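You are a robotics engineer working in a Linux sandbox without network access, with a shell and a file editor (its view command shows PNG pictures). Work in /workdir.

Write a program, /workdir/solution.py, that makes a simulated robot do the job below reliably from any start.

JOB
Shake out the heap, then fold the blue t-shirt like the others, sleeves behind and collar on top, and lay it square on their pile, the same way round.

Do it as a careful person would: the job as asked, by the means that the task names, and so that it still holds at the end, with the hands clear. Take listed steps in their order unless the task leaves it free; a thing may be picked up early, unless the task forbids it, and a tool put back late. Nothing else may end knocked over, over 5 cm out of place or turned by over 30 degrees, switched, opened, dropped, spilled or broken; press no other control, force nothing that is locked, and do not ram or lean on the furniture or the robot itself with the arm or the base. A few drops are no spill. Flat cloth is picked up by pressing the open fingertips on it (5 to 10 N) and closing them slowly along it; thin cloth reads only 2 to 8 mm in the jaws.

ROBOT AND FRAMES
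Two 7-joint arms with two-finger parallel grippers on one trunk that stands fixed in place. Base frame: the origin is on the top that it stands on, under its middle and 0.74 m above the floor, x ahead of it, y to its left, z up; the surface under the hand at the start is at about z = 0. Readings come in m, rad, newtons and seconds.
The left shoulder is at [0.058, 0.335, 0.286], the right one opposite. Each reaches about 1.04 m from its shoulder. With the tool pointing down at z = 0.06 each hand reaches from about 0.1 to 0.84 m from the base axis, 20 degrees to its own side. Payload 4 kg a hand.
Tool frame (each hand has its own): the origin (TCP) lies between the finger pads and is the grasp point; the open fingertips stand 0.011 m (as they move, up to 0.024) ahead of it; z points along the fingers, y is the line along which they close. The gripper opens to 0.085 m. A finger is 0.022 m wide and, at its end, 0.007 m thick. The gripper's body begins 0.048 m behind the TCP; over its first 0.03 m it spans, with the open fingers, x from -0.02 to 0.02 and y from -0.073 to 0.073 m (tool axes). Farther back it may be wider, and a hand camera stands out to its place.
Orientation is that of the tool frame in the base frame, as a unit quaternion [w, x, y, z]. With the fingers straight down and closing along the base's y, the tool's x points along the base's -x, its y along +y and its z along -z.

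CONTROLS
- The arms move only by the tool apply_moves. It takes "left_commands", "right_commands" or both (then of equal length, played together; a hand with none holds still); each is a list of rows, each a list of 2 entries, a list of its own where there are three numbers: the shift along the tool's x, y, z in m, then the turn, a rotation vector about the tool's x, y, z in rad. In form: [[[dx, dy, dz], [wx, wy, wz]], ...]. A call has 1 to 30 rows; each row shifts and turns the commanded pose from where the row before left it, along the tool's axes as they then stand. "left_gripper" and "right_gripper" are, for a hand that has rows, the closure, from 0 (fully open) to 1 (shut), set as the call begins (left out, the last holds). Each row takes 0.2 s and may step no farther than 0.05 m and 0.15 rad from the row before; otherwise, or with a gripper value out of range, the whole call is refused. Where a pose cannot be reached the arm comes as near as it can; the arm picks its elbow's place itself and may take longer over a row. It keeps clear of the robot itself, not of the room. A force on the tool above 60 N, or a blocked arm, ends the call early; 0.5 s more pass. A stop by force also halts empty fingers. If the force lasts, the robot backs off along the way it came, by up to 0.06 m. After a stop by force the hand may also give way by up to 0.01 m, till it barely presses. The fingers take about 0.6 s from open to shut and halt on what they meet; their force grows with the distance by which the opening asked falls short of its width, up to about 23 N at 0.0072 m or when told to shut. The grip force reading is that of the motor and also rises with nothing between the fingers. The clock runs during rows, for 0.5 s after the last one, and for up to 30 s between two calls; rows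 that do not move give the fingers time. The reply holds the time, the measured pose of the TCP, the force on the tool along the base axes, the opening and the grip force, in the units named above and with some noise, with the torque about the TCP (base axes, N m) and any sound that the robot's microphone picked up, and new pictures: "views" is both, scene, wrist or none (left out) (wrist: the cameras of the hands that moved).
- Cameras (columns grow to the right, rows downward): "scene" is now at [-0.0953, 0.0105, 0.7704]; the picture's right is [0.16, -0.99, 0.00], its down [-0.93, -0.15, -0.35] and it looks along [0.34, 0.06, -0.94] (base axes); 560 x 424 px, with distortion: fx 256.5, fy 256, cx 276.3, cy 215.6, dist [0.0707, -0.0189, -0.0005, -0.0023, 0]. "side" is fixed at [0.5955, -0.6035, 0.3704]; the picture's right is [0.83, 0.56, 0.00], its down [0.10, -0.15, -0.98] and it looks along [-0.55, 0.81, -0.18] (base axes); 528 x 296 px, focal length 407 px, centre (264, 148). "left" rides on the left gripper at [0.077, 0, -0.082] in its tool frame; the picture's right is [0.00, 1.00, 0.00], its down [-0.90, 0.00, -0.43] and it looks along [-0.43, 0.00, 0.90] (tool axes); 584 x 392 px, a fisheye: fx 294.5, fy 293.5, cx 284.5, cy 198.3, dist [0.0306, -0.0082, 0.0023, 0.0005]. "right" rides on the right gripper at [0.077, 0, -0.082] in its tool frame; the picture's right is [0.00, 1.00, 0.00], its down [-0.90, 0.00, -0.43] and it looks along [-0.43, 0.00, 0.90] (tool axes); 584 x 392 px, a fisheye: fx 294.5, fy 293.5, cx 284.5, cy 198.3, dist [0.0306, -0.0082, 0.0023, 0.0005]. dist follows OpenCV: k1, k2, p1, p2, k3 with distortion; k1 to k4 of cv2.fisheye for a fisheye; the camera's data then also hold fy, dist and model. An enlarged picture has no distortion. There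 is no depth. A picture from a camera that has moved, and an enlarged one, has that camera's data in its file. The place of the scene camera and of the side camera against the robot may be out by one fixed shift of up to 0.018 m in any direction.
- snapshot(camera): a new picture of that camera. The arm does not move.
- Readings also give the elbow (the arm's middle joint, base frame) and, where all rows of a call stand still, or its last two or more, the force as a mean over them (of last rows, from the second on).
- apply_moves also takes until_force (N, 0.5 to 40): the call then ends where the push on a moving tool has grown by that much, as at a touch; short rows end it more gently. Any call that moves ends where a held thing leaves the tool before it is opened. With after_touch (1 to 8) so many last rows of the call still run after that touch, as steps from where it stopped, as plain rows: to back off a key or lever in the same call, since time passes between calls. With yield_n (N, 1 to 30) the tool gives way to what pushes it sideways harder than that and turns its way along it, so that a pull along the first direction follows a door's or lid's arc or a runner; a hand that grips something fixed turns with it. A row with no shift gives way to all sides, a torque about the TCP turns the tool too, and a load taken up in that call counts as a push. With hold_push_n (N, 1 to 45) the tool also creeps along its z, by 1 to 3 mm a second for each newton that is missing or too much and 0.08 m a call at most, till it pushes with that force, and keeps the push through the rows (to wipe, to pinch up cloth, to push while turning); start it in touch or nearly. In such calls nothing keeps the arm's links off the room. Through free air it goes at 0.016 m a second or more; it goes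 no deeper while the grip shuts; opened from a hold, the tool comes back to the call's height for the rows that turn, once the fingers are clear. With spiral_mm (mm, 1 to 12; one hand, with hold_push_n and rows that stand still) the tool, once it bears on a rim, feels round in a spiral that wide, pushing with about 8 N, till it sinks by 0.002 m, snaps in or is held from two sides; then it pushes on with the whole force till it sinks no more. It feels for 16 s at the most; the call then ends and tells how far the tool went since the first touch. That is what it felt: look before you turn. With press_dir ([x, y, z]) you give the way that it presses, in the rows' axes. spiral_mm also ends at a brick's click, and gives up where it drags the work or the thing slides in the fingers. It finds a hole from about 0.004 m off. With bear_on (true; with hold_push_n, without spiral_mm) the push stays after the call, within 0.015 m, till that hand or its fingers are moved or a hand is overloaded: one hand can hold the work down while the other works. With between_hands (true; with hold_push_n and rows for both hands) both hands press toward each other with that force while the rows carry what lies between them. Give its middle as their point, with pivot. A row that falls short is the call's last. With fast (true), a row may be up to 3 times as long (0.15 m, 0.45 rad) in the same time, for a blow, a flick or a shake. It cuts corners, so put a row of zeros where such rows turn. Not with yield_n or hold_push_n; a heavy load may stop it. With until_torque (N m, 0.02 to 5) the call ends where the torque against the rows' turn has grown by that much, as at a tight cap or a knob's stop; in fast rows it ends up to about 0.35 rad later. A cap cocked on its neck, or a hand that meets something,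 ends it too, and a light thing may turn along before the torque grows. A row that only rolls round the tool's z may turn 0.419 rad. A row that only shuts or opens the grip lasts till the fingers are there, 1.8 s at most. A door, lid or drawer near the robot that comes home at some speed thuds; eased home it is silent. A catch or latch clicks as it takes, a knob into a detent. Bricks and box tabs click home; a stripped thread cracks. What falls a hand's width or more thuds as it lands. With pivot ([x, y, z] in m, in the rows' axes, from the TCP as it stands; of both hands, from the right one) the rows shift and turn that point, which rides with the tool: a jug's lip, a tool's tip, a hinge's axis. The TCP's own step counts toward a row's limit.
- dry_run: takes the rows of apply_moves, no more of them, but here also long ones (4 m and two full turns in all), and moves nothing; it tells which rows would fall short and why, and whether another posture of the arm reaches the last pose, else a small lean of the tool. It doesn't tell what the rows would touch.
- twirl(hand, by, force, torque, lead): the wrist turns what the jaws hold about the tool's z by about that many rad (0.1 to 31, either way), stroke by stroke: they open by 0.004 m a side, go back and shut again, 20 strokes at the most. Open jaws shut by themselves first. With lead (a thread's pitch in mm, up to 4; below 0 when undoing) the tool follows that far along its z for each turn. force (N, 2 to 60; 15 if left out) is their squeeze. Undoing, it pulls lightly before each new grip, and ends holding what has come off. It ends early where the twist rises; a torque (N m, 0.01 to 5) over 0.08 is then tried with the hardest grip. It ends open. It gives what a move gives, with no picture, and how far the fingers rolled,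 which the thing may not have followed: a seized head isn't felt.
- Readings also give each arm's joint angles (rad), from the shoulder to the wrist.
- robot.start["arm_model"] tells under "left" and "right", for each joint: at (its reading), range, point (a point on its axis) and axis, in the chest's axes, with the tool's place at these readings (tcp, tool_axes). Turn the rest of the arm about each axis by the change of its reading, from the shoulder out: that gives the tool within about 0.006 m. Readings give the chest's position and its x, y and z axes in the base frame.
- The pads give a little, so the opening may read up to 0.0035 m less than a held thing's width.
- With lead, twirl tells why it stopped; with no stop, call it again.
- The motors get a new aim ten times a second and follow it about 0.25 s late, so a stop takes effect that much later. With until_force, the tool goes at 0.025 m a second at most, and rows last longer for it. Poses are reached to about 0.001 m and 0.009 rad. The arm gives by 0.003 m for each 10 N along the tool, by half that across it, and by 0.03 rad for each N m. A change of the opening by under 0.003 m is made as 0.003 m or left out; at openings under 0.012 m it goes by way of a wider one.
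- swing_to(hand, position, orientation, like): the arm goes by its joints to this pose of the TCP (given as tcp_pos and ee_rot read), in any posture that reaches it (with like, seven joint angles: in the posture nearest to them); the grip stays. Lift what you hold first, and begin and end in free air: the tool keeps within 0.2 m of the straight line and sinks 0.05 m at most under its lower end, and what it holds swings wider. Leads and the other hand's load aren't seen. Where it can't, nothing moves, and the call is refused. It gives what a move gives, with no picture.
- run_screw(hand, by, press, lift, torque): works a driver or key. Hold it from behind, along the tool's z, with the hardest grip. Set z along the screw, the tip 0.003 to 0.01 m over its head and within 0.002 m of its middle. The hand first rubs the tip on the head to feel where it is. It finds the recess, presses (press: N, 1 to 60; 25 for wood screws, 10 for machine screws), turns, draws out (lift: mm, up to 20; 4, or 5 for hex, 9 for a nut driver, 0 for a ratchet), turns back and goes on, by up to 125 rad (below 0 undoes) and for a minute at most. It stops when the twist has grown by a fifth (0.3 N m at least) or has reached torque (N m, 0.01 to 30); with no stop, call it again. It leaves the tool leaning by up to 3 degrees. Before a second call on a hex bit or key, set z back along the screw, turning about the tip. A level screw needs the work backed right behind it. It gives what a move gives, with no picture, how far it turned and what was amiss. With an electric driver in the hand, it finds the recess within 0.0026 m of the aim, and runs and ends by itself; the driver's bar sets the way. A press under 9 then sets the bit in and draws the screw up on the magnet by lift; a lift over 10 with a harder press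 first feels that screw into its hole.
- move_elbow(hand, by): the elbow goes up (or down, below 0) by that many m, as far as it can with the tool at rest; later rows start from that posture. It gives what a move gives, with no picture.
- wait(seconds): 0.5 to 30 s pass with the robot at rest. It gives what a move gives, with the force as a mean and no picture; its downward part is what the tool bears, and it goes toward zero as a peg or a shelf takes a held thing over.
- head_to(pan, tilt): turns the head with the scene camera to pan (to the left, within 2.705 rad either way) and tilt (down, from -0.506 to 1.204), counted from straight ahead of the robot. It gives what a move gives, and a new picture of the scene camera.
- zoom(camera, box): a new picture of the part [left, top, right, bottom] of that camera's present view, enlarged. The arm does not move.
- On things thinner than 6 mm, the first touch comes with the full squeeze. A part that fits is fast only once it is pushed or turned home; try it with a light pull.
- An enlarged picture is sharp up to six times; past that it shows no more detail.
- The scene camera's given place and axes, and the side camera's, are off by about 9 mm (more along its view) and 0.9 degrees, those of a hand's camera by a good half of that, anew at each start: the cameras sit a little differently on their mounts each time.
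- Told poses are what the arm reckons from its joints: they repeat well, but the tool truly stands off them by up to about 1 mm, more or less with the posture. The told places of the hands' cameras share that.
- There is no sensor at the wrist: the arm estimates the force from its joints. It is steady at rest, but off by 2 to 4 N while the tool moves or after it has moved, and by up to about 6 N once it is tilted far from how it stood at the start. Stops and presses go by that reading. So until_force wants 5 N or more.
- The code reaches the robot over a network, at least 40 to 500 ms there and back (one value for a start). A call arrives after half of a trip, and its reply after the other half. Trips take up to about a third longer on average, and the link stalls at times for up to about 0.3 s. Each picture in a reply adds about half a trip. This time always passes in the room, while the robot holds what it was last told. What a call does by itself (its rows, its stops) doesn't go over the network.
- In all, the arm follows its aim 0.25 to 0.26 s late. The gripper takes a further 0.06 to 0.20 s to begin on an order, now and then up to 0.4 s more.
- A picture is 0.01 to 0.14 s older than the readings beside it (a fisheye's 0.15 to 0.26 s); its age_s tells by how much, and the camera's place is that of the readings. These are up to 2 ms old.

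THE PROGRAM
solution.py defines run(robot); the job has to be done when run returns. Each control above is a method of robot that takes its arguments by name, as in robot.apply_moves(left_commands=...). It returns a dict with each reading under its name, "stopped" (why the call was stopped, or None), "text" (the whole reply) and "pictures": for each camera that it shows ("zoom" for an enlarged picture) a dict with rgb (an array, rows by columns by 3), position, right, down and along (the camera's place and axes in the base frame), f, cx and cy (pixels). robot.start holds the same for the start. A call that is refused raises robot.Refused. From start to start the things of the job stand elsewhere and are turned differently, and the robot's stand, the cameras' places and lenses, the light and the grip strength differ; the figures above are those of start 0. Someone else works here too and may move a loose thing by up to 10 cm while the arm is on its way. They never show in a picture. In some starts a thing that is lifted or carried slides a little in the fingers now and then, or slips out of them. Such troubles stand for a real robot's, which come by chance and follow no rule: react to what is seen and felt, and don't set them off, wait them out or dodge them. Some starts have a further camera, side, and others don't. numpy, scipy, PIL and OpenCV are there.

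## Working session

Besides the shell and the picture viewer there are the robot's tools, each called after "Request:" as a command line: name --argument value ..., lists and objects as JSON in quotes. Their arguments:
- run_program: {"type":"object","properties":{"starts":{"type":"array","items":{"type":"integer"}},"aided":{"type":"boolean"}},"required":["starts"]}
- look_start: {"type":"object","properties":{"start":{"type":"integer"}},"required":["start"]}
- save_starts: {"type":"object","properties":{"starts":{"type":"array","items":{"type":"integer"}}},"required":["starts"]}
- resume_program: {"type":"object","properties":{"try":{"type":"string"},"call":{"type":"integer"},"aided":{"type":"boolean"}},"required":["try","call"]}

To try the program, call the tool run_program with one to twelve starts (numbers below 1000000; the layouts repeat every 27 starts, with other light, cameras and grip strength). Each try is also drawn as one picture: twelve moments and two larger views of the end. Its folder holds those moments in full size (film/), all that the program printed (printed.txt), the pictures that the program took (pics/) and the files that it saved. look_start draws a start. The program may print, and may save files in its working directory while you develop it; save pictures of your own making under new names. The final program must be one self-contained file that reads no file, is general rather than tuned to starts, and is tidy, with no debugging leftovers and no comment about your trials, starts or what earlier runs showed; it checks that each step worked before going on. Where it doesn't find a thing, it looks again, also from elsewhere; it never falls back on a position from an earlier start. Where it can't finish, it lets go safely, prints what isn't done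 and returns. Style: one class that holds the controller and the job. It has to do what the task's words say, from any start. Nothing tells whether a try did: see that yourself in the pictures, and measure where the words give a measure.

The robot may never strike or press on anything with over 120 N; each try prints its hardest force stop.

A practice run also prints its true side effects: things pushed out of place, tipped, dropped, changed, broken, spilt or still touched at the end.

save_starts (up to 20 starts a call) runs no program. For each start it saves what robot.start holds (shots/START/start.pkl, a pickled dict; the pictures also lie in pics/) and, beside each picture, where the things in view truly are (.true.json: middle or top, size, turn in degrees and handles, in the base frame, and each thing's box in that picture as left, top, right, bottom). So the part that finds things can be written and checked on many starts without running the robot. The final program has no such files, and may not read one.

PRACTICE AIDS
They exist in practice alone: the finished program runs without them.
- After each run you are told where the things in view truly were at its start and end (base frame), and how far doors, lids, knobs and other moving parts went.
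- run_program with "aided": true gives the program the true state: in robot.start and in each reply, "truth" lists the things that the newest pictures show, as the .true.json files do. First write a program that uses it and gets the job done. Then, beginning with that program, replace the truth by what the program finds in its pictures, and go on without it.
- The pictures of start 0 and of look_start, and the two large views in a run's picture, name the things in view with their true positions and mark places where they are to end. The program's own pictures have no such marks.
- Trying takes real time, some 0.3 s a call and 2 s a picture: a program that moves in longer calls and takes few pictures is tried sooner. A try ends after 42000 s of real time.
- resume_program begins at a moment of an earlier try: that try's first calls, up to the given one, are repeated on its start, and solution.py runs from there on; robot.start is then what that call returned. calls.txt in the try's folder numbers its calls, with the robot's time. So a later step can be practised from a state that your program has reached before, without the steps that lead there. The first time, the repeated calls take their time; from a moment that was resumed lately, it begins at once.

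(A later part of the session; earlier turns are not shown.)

```bash
cd /workdir; for d in runs/012_* runs/011_*; do echo $d; head -c 900 $d/printed.txt; echo; done; grep -h "FLANKS\|STEP" runs/012_start100/log.txt runs/012_start62/log.txt runs/012_start58/log.txt | cut -c1-330; cat dev/mock2.py; cat dev/all2.sh; cat dev/load.py dev/ed.py; cat dev/t_hem.py | head -30
```

```text
runs/012_start100
['0.19/99/0.00/99 ends', '0.67/15/0.68/3 hem', '0.98/5/1.00/3 tuck', '0.73/5/1.03/8 tuck', '0.45/4/1.02/99 stack', '[0.438 0.144]', 'an arm fell short']
ERR Blocked('swing_to was refused: it found no way there; nothing moved') 299
real 5760 clock 375.1

runs/012_start54
['0.20/99/0.00/99 ends', '0.66/16/1.39/3 hem', '0.87/9/0.89/5 hem', '0.76/99/0.00/5 hem', '1.04/99/0.00/2 hem', '0.87/8/0.89/4 hem']
real 8258 clock 469.6

runs/012_start56
['0.19/99/0.00/99 ends', '0.66/16/0.91/2 hem', '0.94/5/0.97/6 tuck', 'there is no room for the hands', '0.94/5/0.97/6 hem', '0.95/5/0.98/6 tuck', 'there is no room for the hands', '0.95/5/0.98/6 hem']
real 5817 clock 362.0

runs/012_start57
['0.19/99/0.00/99 ends', '0.66/16/1.39/3 hem', 'an arm fell short', '1.00/4/1.03/2 ends', 'an arm fell short', '0.18/99/0.00/99 fetch', '0.15/99/0.00/99 ends', '0.42/99/0.00/10 ends']
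real 7127 clock 445.0

runs/012_start58
['0.18/99/0.00/99 ends', '0.67/15/1.41/2 hem', '0.98/4/1.01/2 tuck', '0.75/4/1.04/8 tuck', '0.49/4/1.04/5 stack', '[0.438 0.162]', 'stopped in row 1 (left hand): the arm wa', '0.15/99/0.00/99 ends']
real 8004 clock 489.3

runs/012_start62
['0.19/99/0.00/99 ends', '0.64/16/1.36/3 hem', '0.89/7/0.92/2 tuck', '0.65/9/0.90/8 hem', '0.99/5/1.02/6 tuck', '0.73/7/1.01/11 tuck']
real 5723 clock 379.4

runs/011_start100

runs/011_start54

runs/011_start56
['0.19/99/0.00/99 ends', '0.66/99/0.00/3 hem']
ERR Refused('the controller broke the call off; the robot may have moved') 53
real 4514 clock 262.9

runs/011_start57

runs/011_start58
['0.18/99/0.00/99 ends', '0.66/16/1.39/3 hem']
ERR Refused('the controller broke the call off; the robot may have moved') 53
real 4060 clock 248.6

runs/011_start62

  STEP shake_by_ends
  STEP shake_by_hem
  FLANKS [[0.148, 0.154, 0.156, 0.158, 0.158, 0.159, 0.16, 0.16, 0.159, 0.158, 0.16, 0.161, 0.182, 0.182, 0.179, 0.172, 0.165], [0.149, 0.154, 0.155, 0.157, 0.157, 0.158, 0.159, 0.16, 0.16, 0.161, 0.164, 0.198, 0.205, 0.212, 0.212, 0.209, 0.208]]
  STEP tuck
  FLANKS [[0.069, 0.071, 0.072, 0.074, 0.074, 0.075, 0.076, 0.076, 0.075, 0.074, 0.072, 0.07, 0.07, 0.071, 0.075, 0.076, 0.078], [0.152, 0.154, 0.154, 0.155, 0.155, 0.156, 0.156, 0.157, 0.156, 0.157, 0.171, 0.197, 0.204, 0.208, 0.207, 0.203, 0.201]]
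  STEP tuck
  FLANKS [[0.075, 0.074, 0.074, 0.072, 0.071, 0.071, 0.07, 0.07, 0.07, 0.07, 0.069, 0.068, 0.067, 0.067, 0.07, 0.07, 0.076], [0.075, 0.074, 0.073, 0.072, 0.072, 0.072, 0.072, 0.071, 0.072, 0.072, 0.071, 0.073, 0.072, 0.073, 0.072, 0.073, 0.074]]
  STEP stack
  STEP shake_by_ends
  STEP shake_by_hem
  FLANKS [[0.152, 0.152, 0.149, 0.15, 0.148, 0.146, 0.143, 0.146, 0.162, 0.183, 0.201, 0.207, 0.198, 0.179, 0.161, 0.14, 0.113], [0.15, 0.154, 0.154, 0.155, 0.155, 0.155, 0.155, 0.156, 0.156, 0.202, 0.218, 0.239, 0.241, 0.23, 0.203, 0.185, 0.136]]
  STEP tuck
  FLANKS [[0.079, 0.077, 0.078, 0.077, 0.076, 0.075, 0.075, 0.075, 0.074, 0.074, 0.074, 0.076, 0.08, 0.08, 0.084, 0.086, 0.085], [0.141, 0.141, 0.142, 0.142, 0.142, 0.141, 0.139, 0.14, 0.141, 0.188, 0.203, 0.221, 0.223, 0.218, 0.188, 0.169, 0.124]]
  STEP shake_by_hem
  FLANKS [[0.155, 0.153, 0.155, 0.156, 0.156, 0.156, 0.156, 0.156, 0.157, 0.158, 0.2, 0.213, 0.223, 0.232, 0.238, 0.23, 0.195], [0.152, 0.154, 0.154, 0.154, 0.155, 0.156, 0.158, 0.159, 0.16, 0.161, 0.204, 0.213, 0.232, 0.239, 0.237, 0.221, 0.168]]
  STEP tuck
  FLANKS [[0.08, 0.079, 0.078, 0.078, 0.078, 0.078, 0.078, 0.078, 0.077, 0.077, 0.076, 0.075, 0.076, 0.078, 0.083, 0.085, 0.089], [0.149, 0.147, 0.148, 0.146, 0.145, 0.145, 0.145, 0.146, 0.146, 0.146, 0.192, 0.198, 0.223, 0.229, 0.225, 0.211, 0.163]]
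  STEP tuck
  STEP shake_by_ends
  STEP shake_by_hem
  FLANKS [[0.154, 0.156, 0.157, 0.158, 0.158, 0.158, 0.159, 0.159, 0.158, 0.157, 0.168, 0.18, 0.199, 0.197, 0.186, 0.177, 0.16], [0.161, 0.157, 0.155, 0.155, 0.155, 0.156, 0.156, 0.158, 0.158, 0.161, 0.183, 0.197, 0.202, 0.211, 0.209, 0.21, 0.21]]
  STEP tuck
  FLANKS [[0.08, 0.082, 0.081, 0.081, 0.081, 0.08, 0.08, 0.08, 0.079, 0.079, 0.078, 0.077, 0.078, 0.079, 0.081, 0.084, 0.085], [0.156, 0.154, 0.152, 0.152, 0.152, 0.152, 0.153, 0.155, 0.155, 0.158, 0.167, 0.194, 0.201, 0.21, 0.208, 0.208, 0.207]]
  STEP tuck
  FLANKS [[0.08, 0.081, 0.08, 0.079, 0.079, 0.078, 0.077, 0.078, 0.077, 0.078, 0.078, 0.078, 0.077, 0.079, 0.081, 0.083, 0.084], [0.082, 0.08, 0.08, 0.08, 0.08, 0.08, 0.08, 0.08, 0.08, 0.08, 0.08, 0.08, 0.08, 0.08, 0.081, 0.081, 0.082]]
  STEP stack
  STEP shake_by_ends
import pickle, json, sys, os, glob, numpy as np, cv2, time
from mock0 import *
from layouts import layout
PILES={8:(-0.116,0.479,56),10:(-0.129,0.444,45),11:(-0.231,0.361,11),12:(-0.093,0.446,45),14:(-0.148,0.414,78),15:(-0.124,0.427,46),17:(-0.093,0.193,39),18:(-0.155,0.251,52),20:(-0.166,0.408,56),21:(-0.091,0.483,66),22:(-0.202,0.333,36),1:(-0.128,0.451,43),4:(-0.103,0.446,16),0:(-0.156,0.427,14),2:(-0.12,0.454,40),3:(-0.17,0.233,60),5:(-0.187,0.243,29),6:(-0.262,0.166,42),7:(-0.113,0.171,22),9:(-0.131,0.165,80),13:(-0.251,0.255,25),16:(-0.189,0.276,52),19:(-0.229,0.112,113),24:(-0.096,0.179,24),25:(-0.171,0.402,73)}
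def rd(b):
    p={k:np.array(v) if isinstance(v,list) else v for k,v in json.load(open(b+'.json')).items()}; p['rgb']=cv2.imread(b+'.png')[:,:,::-1].copy(); return p
class M(Mock):
    """pictures of run 007 where there are any"""
    def __init__(s,st):
        super().__init__(st); s.pan=0; s.gap={h:0.085 for h in s.arm}; s.w={h:0 for h in s.arm}
        N=[n[:-4] for n in sorted(glob.glob(f'/workdir/runs/007_start{st if st in (27,34,36,127,52,33) else 27}/pics/*.png')) if '/000' not in n]
        Z=[n for n in N if n.endswith('zoom')]; S=[n for n in N if n.endswith('scene')]; bef=lambda z:[x for x in S if x<z][-1]
        s.P=dict(front=rd(bef(Z[0])),zf=rd(Z[0]),back=rd(bef(Z[1])),zb=rd(Z[1]),**{h:[rd(n) for n in N if n.endswith(h)][:2] for h in s.arm})
    def rep(s,txt=''):
        o=super().rep(txt)
        for h in s.arm: o[h+'_finger_gap']=max(s.gap[h],0.004); o[h+'_force']=[0,0,7]
        o['pictures']={'scene':s.P['back' if s.pan else 'front']}; return o
    def apply_moves(s,**kw):
        for h in s.arm:
            if h+'_gripper' in kw: assert 0<=kw[h+'_gripper']<=1,kw[h+'_gripper']; s.gap[h]=0.085*(1-kw[h+'_gripper'])
        json.dumps(kw)
        if 'until_force' in kw:
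            for h in s.arm:
                if h+'_commands' in kw: r=kw[h+'_commands']; kw[h+'_commands']=r[:max(len(r)-(5 if len(r)>14 else 11),1)]
        return super().apply_moves(**kw)
    def head_to(s,pan,tilt): s.pan=pan; return s.rep()
    def dry_run(s,**k): return dict(text='every row is in reach')
    def snapshot(s,camera):
        if camera=='scene': return dict(text='clock',pictures=s.rep()['pictures'])
        s.w[camera]+=1; return dict(text='clock',pictures={camera:s.P[camera][(s.w[camera]-1)%2]})
    def zoom(s,camera,box): json.dumps(box); return dict(text='clock',pictures={'zoom':s.P['zb' if s.pan else 'zf']})
def main(st):
    ns={}; exec(compile(open('/workdir/solution.py').read(),'/workdir/solution.py','exec'),ns); globals().update({k:v for k,v in ns.items() if k in ('box','placed','OUTLINE','local','unit','length','bearing','lifted','HANDS','CELL','BASIN_HALF')})
    Dev=ns['Dev']; real=st in (27,34,36,127,52,33); L=layout(st)
    class D(Dev):
        poly=None; bee=None
        def synth(s,poly,pic):
            pic=dict(pic,camera='scene'); pic['rgb']=np.full_like(pic['rgb'],150); cv2.fillPoly(pic['rgb'],[(s.project(pic,lifted(poly,0.003))*16).astype(np.int32)],(50,110,150),cv2.LINE_AA,4)
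            if s.bee is not None: cv2.fillPoly(pic['rgb'],[(s.project(pic,lifted(s.bee+0.025*unit(np.arange(0,6.2,0.3)),0.003))*16).astype(np.int32)],(220,180,30),cv2.LINE_AA,4)
            return pic
        def show(s,poly):
            s.poly=poly
            for k,q in (('front','front'),('zf','front'),('back','back'),('zb','back')): s.robot.P[k]=s.synth(poly,s.robot.P[q])
        def survey(s):
            if real: return super().survey()
            s.park(); s.table=box(*L['table']); x,y,a=PILES.get(st%27,(L['table'][0][0]-0.22,L['table'][0][1]+0.27,10+st*37%90)); s.pile=box((x,y),np.radians(a),(0.11,0.089),0.04); s.pile_view=dict(pan=2,tilt=1.2)
            s.show(L['heap']+ns['turned'](unit(np.arange(0,6.28,0.2))*[0.078,0.115],L['table'][1]+np.pi/4))
        def find_basin(s,*a): return super().find_basin(*a) if real else (1,box(*L['basin'],0.085))
        def close_ups(s,*a):
            p=super().close_ups(*a); return p if s.poly is None else []
        def print_shows(s): super().print_shows(); return bool(int(os.environ.get('FACE',st%2)))
        def let_go(s,plan,*args):
            a,b=(s.here(h) for h in HANDS); super().let_go(plan,*args)
            if sys._getframe(1).f_code.co_name!='lay_out': return
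            d=bearing(a[:2]-b[:2])+np.pi/2; back=plan.arms['left'].tcp[plan.keys[3]][:2]-a[:2]
            fr=box((a[:2]+b[:2])/2,ns['wrap'](d if unit(d)@back>0 else d+np.pi),(0,0)); s.log('  LAID %.2f %.2f %.0f'%(*fr.centre,np.degrees(fr.angle))); s.lays=getattr(s,'lays',0)+1
            h=np.array([[-0.02,0.22],[0.03,0.22],[0.07,0.155],[0.29,0.152]])
            s.bee=placed(fr,(0.28,0)) if s.lays>1 else None
            s.show(placed(fr,np.vstack([h,h[::-1]*(1,-1)]) if s.lays==1 else OUTLINE-(0.02,0)))
        def tuck(s,shirt,frame):
            super().tuck(shirt,frame); side=frame.spread[0]; p=local(frame,ns['along_edges'](s.poly,200)); p[:,1]=side*np.minimum(side*p[:,1],s.WIDTH/2); s.show(placed(frame,p))
        def locate_pile(s): pass
        def fetch(s,shirt):
            super().fetch(shirt); s.lays=0; s.show(s.middle+unit(np.arange(0,6.28,0.2))*[0.078,0.115])
        def stack(s,shirt,packet):
            super().stack(shirt,packet); s.bee=None; s.show(ns['box_corners'](s.pile))
    ns["Dev"]=D
    os.environ['ST']=str(st); os.environ['LOG']='/tmp/mock%s.txt'%st; os.environ['OUT']='/tmp/m_'; ns['run'](M(st))
if __name__=='__main__':
    for st in sys.argv[1:]: main(int(st))
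#!/bin/bash
export OMP_NUM_THREADS=1 OPENBLAS_NUM_THREADS=1
one(){ for st in "$@"; do out=$(python3 mock2.py $st | grep -E "ERR|^\[" | sed -E 's/[0-9.]+\/[0-9]+\/[0-9.]+\/[0-9]+ //g; s/on pile [^,]*,//' | tr -d "',"); echo "$st $(grep 'PLAN cost' /tmp/mock$st.txt | grep -v close_ups | awk '{printf "%s:%s%s ",substr($8,1,3),$3,($12=="clear"?"":"!")}') short $(grep -c SHORT /tmp/mock$st.txt) miss $(grep -c MISS /tmp/mock$st.txt) $(grep LAID /tmp/mock$st.txt | sed -n 2p) $out"; done; }
A=($@); [ $# = 0 ] && A=(0 1 2 3 4 5 6 7 8 9 10 11 12 13 14 15 16 17 18 19 20 21 22 24 25); n=$(( (${#A[@]}+1)/2 ))
one ${A[@]:0:$n} > /tmp/o1 & one ${A[@]:$n} > /tmp/o2; wait; cat /tmp/o1 /tmp/o2
import sys,time,pickle,json,os; sys.path.insert(0,'/workdir/dev')
PARTS=[n for n in ('a_head','b_motion','c_see','d_room','e_cloth','f_job') if os.path.exists('/workdir/dev/src/'+n+'.py')]
SRC=''.join(open('/workdir/dev/src/'+n+'.py').read() for n in PARTS)
exec(compile(SRC,'sol','exec'))
from layouts import layout
def pic(path,cam=None):
    p=json.load(open(path+'.json')); p['rgb']=cv2.imread(path+'.png')[:,:,::-1].copy(); p['camera']=cam or {'zoom':'scene'}.get(path.split('_')[-1],path.split('_')[-1]); return p
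def folder(st=1):
    class R: start=pickle.load(open(f'/workdir/shots/{st%27}/start.pkl','rb'))
    return ShirtFolder(R)
def show(im): return np.clip(np.transpose(im,(1,0,2))[::-1,::-1,::-1],0,255).astype(np.uint8).copy()
import glob,ast
def pics(run):
    return [n[:-4] for n in sorted(glob.glob(f'/workdir/runs/{run}/pics/*.png')) if not os.path.basename(n).startswith('000')]
def survey7(st):
    N=pics(f'007_start{st}'); Z=[n for n in N if n.endswith('zoom')]; S=[n for n in N if n.endswith('scene')]; W=[n for n in N if n.endswith(('left','right'))]
    before=lambda z: [s for s in S if s<z][-1]
    PT=[ast.literal_eval(l[3:]) for l in open(f'/workdir/runs/007_start{st}/log.txt') if l.startswith('PT')][-1]
    B=[ast.literal_eval(l[2:]) for l in open(f'/workdir/runs/007_start{st}/log.txt') if l.startswith('B ')]
    return SimpleNamespace(front=pic(before(Z[0])),zf=pic(Z[0]),back=pic(before(Z[1])),zb=pic(Z[1]),wr=[pic(w) for w in W[:4]],aside=pic(before(Z[2])),za=pic(Z[2]),hover=[pic(W[4]),pic(W[-1])],pw=pic(W[5]),PT=PT,Ba=B[3])
def sub(fn,a,b,n=1):
    p=fn if '/' in fn or not fn[1]=='_' else '/workdir/dev/src/'+fn
    s=open(p).read(); assert s.count(a)>=1,(fn,a); assert n==0 or s.count(a)==n,(fn,a,s.count(a)); open(p,'w').write(s.replace(a,b))
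def between(fn,a,b,new):
    p=fn if '/' in fn or not fn[1]=='_' else '/workdir/dev/src/'+fn
    s=open(p).read(); i=s.index(a); j=s.index(b,i+1) if b else len(s); open(p,'w').write(s[:i]+new+s[j:])
from load import *
def look(run,st,k):
    f=folder(st); d=pickle.load(open(f'/workdir/runs/{run}_start{st}/look{k:02d}.pkl','rb'))
    f.mount,f.table,f.pile,f.basin=d['mount'],d['table'],d['pile'],d['basin']
    sh=f.find_shirt([d['picture']]); sh.picture=d['picture']; sh.truth=next(t for t in d['truth'] if 'blue' in t['name']); return f,sh
def view(f,sh,cell=0.0013,half=0.28,h=0.004):
    c=(sh.rim.min(0)+sh.rim.max(0))/2; col,s,pl=f.top_view(sh.picture,box(c,0,(half,half)),cell,h); im=show(col*s[...,None]+128*~s[...,None])
    px=lambda p:np.round(((c+half-np.asarray(p)[...,:2])/cell)[...,::-1]).astype(np.int32)
    return im,px
if __name__=='__main__':
    ims=[]
    for st,k in ((35,2),(43,2),(34,2),(35,3),(43,3),(34,3)):
        f,sh=look('010',st,k); m,fr=f.fit_hem(sh); im,px=view(f,sh)
        cv2.polylines(im,[px(sh.rim)],True,(0,255,0),1); cv2.polylines(im,[px(placed(fr,OUTLINE))],True,(0,0,255),1)
        for p in sh.truth['own_corners'][:2]: cv2.circle(im,px(p).tolist(),4,(255,0,255),-1)
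        cv2.putText(im,'%d %.4f'%(st,m),(3,14),0,0.5,(0,0,255),1); ims.append(im)
    cv2.imwrite('/tmp/a.png',np.vstack([np.hstack(ims[:3]),np.hstack(ims[3:])]))
```

```bash
cd /workdir/dev; cat t_hemlog.py; python3 t_hemlog.py 012; python3 t_hemlog.py 010; cat t_v.py; ls ../runs | tr '\n' ' '
```

```text
from t_coll import *
def shakes(runs):
  for fn in sorted(sum((glob.glob(f'/workdir/runs/{r}*/log.txt') for r in runs),[])):
    L=open(fn).read().split('\n'); idx=[i for i,l in enumerate(L) if 'hang_up<shake_by_hem' in l or 'pinch<hang_up<shake_by_hem' in l]
    starts=[i for i in idx if 'pinch<hang_up<shake_by_hem' in L[i]]; starts=[i for i in starts if not any(0<j-i<12 for j in starts)]
    for i in starts:
        a=[parse(L[i+1]),parse(L[i+2])]; gaps=[re.search(r'gap ([\d.]+)',L[i+k]).group(1) for k in (1,2)]
        j=next((j for j in range(i,len(L)) if '<let_go' in L[j]),None)
        if j is None: continue
        k=max(k for k in range(i,j) if L[k].startswith('     l tip')); b=[parse(L[k]),parse(L[k+1])]
        T0=eval(next(L[m] for m in range(i,0,-1) if L[m].startswith('     T ')) [7:]); T1=eval(next(L[m] for m in range(k,len(L)) if L[m].startswith('     T '))[7:])
        nrm=lambda p,T:(lambda n:n*np.sign(n@(np.array(T[1][:2])-p[0][0][:2]/2-p[1][0][:2]/2)))(unit(bearing(p[0][0][:2]-p[1][0][:2])+np.pi/2))
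        n0,n1=nrm(a,T0),nrm(b,T1); rev=turned(n0,b[0][1][0]-a[0][1][0])@n1<0
        look=next((L[m] for m in range(j,len(L)) if 'LOOK' in L[m]),''); prev=next((L[m] for m in range(i,0,-1) if 'LOOK' in L[m]),'')
        hang=next(m for m in range(i,len(L)) if 'print_shows' in L[m]); Th=eval(next(L[m] for m in range(hang,0,-1) if L[m].startswith('     T '))[7:]); hk=max(m for m in range(i,hang) if L[m].startswith('     l tip')); h=[parse(L[hk]),parse(L[hk+1])]
        off=[min((np.array(c)-p[0] for c in Th[0][:2]),key=length).round(3).tolist() for p in h]
        print(fn.split('/')[-2],prev[7:20],'REV' if rev else 'same','gaps',gaps,'lean',[round(float(-p[1][1:]@n1),2) for p in b],'angle %.0f'%np.degrees(bearing(n1)),'span %.3f'%length(h[0][0]-h[1][0]),off,'->',look[7:20])
if __name__=='__main__': shakes(sys.argv[1:])
012_start100 2 share 0.67  same gaps ['0.0044', '0.0035'] lean [0.51, 0.27] angle 52 span 0.248 [[-0.023, 0.003, -0.005], [-0.013, -0.008, -0.009]] -> 3 share 0.98 
012_start54 2 share 0.66  REV gaps ['0.0032', '0.0043'] lean [-0.07, -0.09] angle 82 span 0.261 [[-0.014, 0.007, -0.014], [-0.019, -0.001, -0.009]] -> 3 share 0.87 
012_start54 3 share 0.87  REV gaps ['0.0035', '0.0064'] lean [0.2, -0.15] angle 81 span 0.253 [[-0.026, 0.005, 0.01], [-0.03, -0.006, 0.021]] -> 4 share 0.76 
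012_start54 4 share 0.76  same gaps ['0.0041', '0.0032'] lean [0.33, -0.13] angle 82 span 0.333 [[-0.005, -0.336, -0.009], [-0.006, -0.003, -0.01]] -> 5 share 1.04 
012_start54 5 share 1.04  REV gaps ['0.0035', '0.0032'] lean [0.35, 0.3] angle 82 span 0.273 [[0.018, 0.001, 0.002], [0.022, -0.007, 0.003]] -> 6 share 0.87 
012_start54 6 share 0.87  same gaps ['0.0041', '0.0043'] lean [0.25, 0.34] angle 82 span 0.272 [[-0.003, 0.002, 0.033], [0.023, -0.009, 0.023]] -> 
012_start56 2 share 0.66  same gaps ['0.0035', '0.0035'] lean [0.1, 0.3] angle 82 span 0.240 [[-0.011, 0.003, -0.027], [-0.014, -0.008, -0.013]] -> 3 share 0.94 
012_start56 4 share 0.94  same gaps ['0.0038', '0.0035'] lean [-0.06, -0.02] angle 83 span 0.227 [[0.006, -0.0, -0.002], [0.021, -0.0, -0.022]] -> 5 share 0.95 
012_start56 6 share 0.95  same gaps ['0.0046', '0.0038'] lean [-0.07, -0.03] angle 83 span 0.225 [[-0.001, 0.0, -0.004], [0.021, -0.016, -0.013]] -> 
012_start57 2 share 0.66  same gaps ['0.004', '0.0052'] lean [0.56, 0.36] angle 52 span 0.258 [[-0.021, -0.001, -0.004], [-0.02, -0.003, 0.003]] -> 3 share 1.00 
012_start58 2 share 0.67  same gaps ['0.0053', '0.0056'] lean [0.49, 0.31] angle 51 span 0.280 [[-0.018, 0.006, -0.013], [-0.019, -0.001, -0.002]] -> 3 share 0.98 
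012_start62 2 share 0.64  REV gaps ['0.0044', '0.0032'] lean [0.16, -0.08] angle 98 span 0.271 [[-0.022, -0.0, -0.006], [-0.02, -0.0, -0.006]] -> 3 share 0.89 
012_start62 4 share 0.65  same gaps ['0.0036', '0.0044'] lean [0.15, -0.09] angle 98 span 0.301 [[0.003, -0.288, 0.006], [0.005, 0.013, 0.007]] -> 5 share 0.99 
010_start30 2 share 0.67  same gaps ['0.0037', '0.0022'] lean [0.55, 0.26] angle 51 span 0.285 [[-0.016, -0.003, -0.008], [-0.016, 0.005, -0.014]] -> 3 share 0.96 
010_start34 2 share 0.65  REV gaps ['0.0029', '0.0023'] lean [-0.17, 0.64] angle 112 span 0.266 [[-0.022, 0.011, -0.011], [-0.027, -0.002, -0.003]] -> 3 share 0.88 
010_start35 2 share 0.66  REV gaps ['0.0069', '0.0037'] lean [0.58, 0.42] angle 52 span 0.384 [[0.026, -0.051, -0.256], [0.014, 0.04, -0.254]] -> 3 share 0.71 
010_start35 3 share 0.71  same gaps ['0.0023', '0.0037'] lean [0.1, 0.01] angle 98 span 0.279 [[0.022, -0.007, 0.0], [0.016, -0.008, -0.005]] -> 4 share 0.99 
010_start43 2 share 0.66  REV gaps ['0.0032', '0.0032'] lean [0.55, 0.33] angle 53 span 0.371 [[0.011, -0.044, -0.261], [0.023, 0.034, -0.259]] -> 3 share 0.73 
010_start43 3 share 0.73  same gaps ['0.0019', '0.0035'] lean [-0.11, 0.62] angle 113 span 0.282 [[0.024, -0.007, -0.006], [0.023, -0.008, -0.004]] -> 4 share 0.97 
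from load import *
def tile(run,st,k,cell=0.0011,half=0.27):
    f=folder(st); d=pickle.load(open(f'/workdir/runs/{run}_start{st}/look{k:02d}.pkl','rb')); f.mount=d['mount']; c=(d['rim'].min(0)+d['rim'].max(0))/2
    col,s,pl=f.top_view(d['picture'],box(c,0,(half,half)),cell,0.004); im=show(col*s[...,None]+128*~s[...,None]); cv2.putText(im,f'{run}/{st}/{k}',(3,14),0,0.5,(0,0,255),1); return im
if __name__=='__main__':
    ims=[tile(a.split('/')[0],*map(int,a.split('/')[1:])) for a in sys.argv[1].split(',')]; n=int(sys.argv[2]) if len(sys.argv)>2 else 4
    while len(ims)%n: ims.append(ims[0]*0)
    cv2.imwrite('/tmp/a.png',np.vstack([np.hstack(ims[i:i+n]) for i in range(0,len(ims),n)]))
003_start1 004_start0 004_start13 004_start16 004_start19 004_start2 004_start24 004_start25 004_start3 004_start5 004_start6 004_start7 004_start9 005_start1 005_start100 005_start19 005_start4 005_start46 005_start73 007_start127 007_start27 007_start33 007_start34 007_start36 007_start52 008_start28 008_start31 008_start32 008_start43 008_start46 008_start51 009_start10 009_start11 009_start12 009_start14 009_start15 009_start17 009_start18 009_start20 009_start21 009_start22 009_start4 009_start8 010_start28 010_start29 010_start30 010_start34 010_start35 010_start43 011_start100 011_start54 011_start56 011_start57 011_start58 011_start62 012_start100 012_start54 012_start56 012_start57 012_start58 012_start62 
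```

```bash
cd /workdir/dev; python3 t_v.py 012/54/2,012/56/2,012/57/2,012/58/2,012/62/2,012/100/2 2>&1 | tail -3
```

```text
(no output)
```

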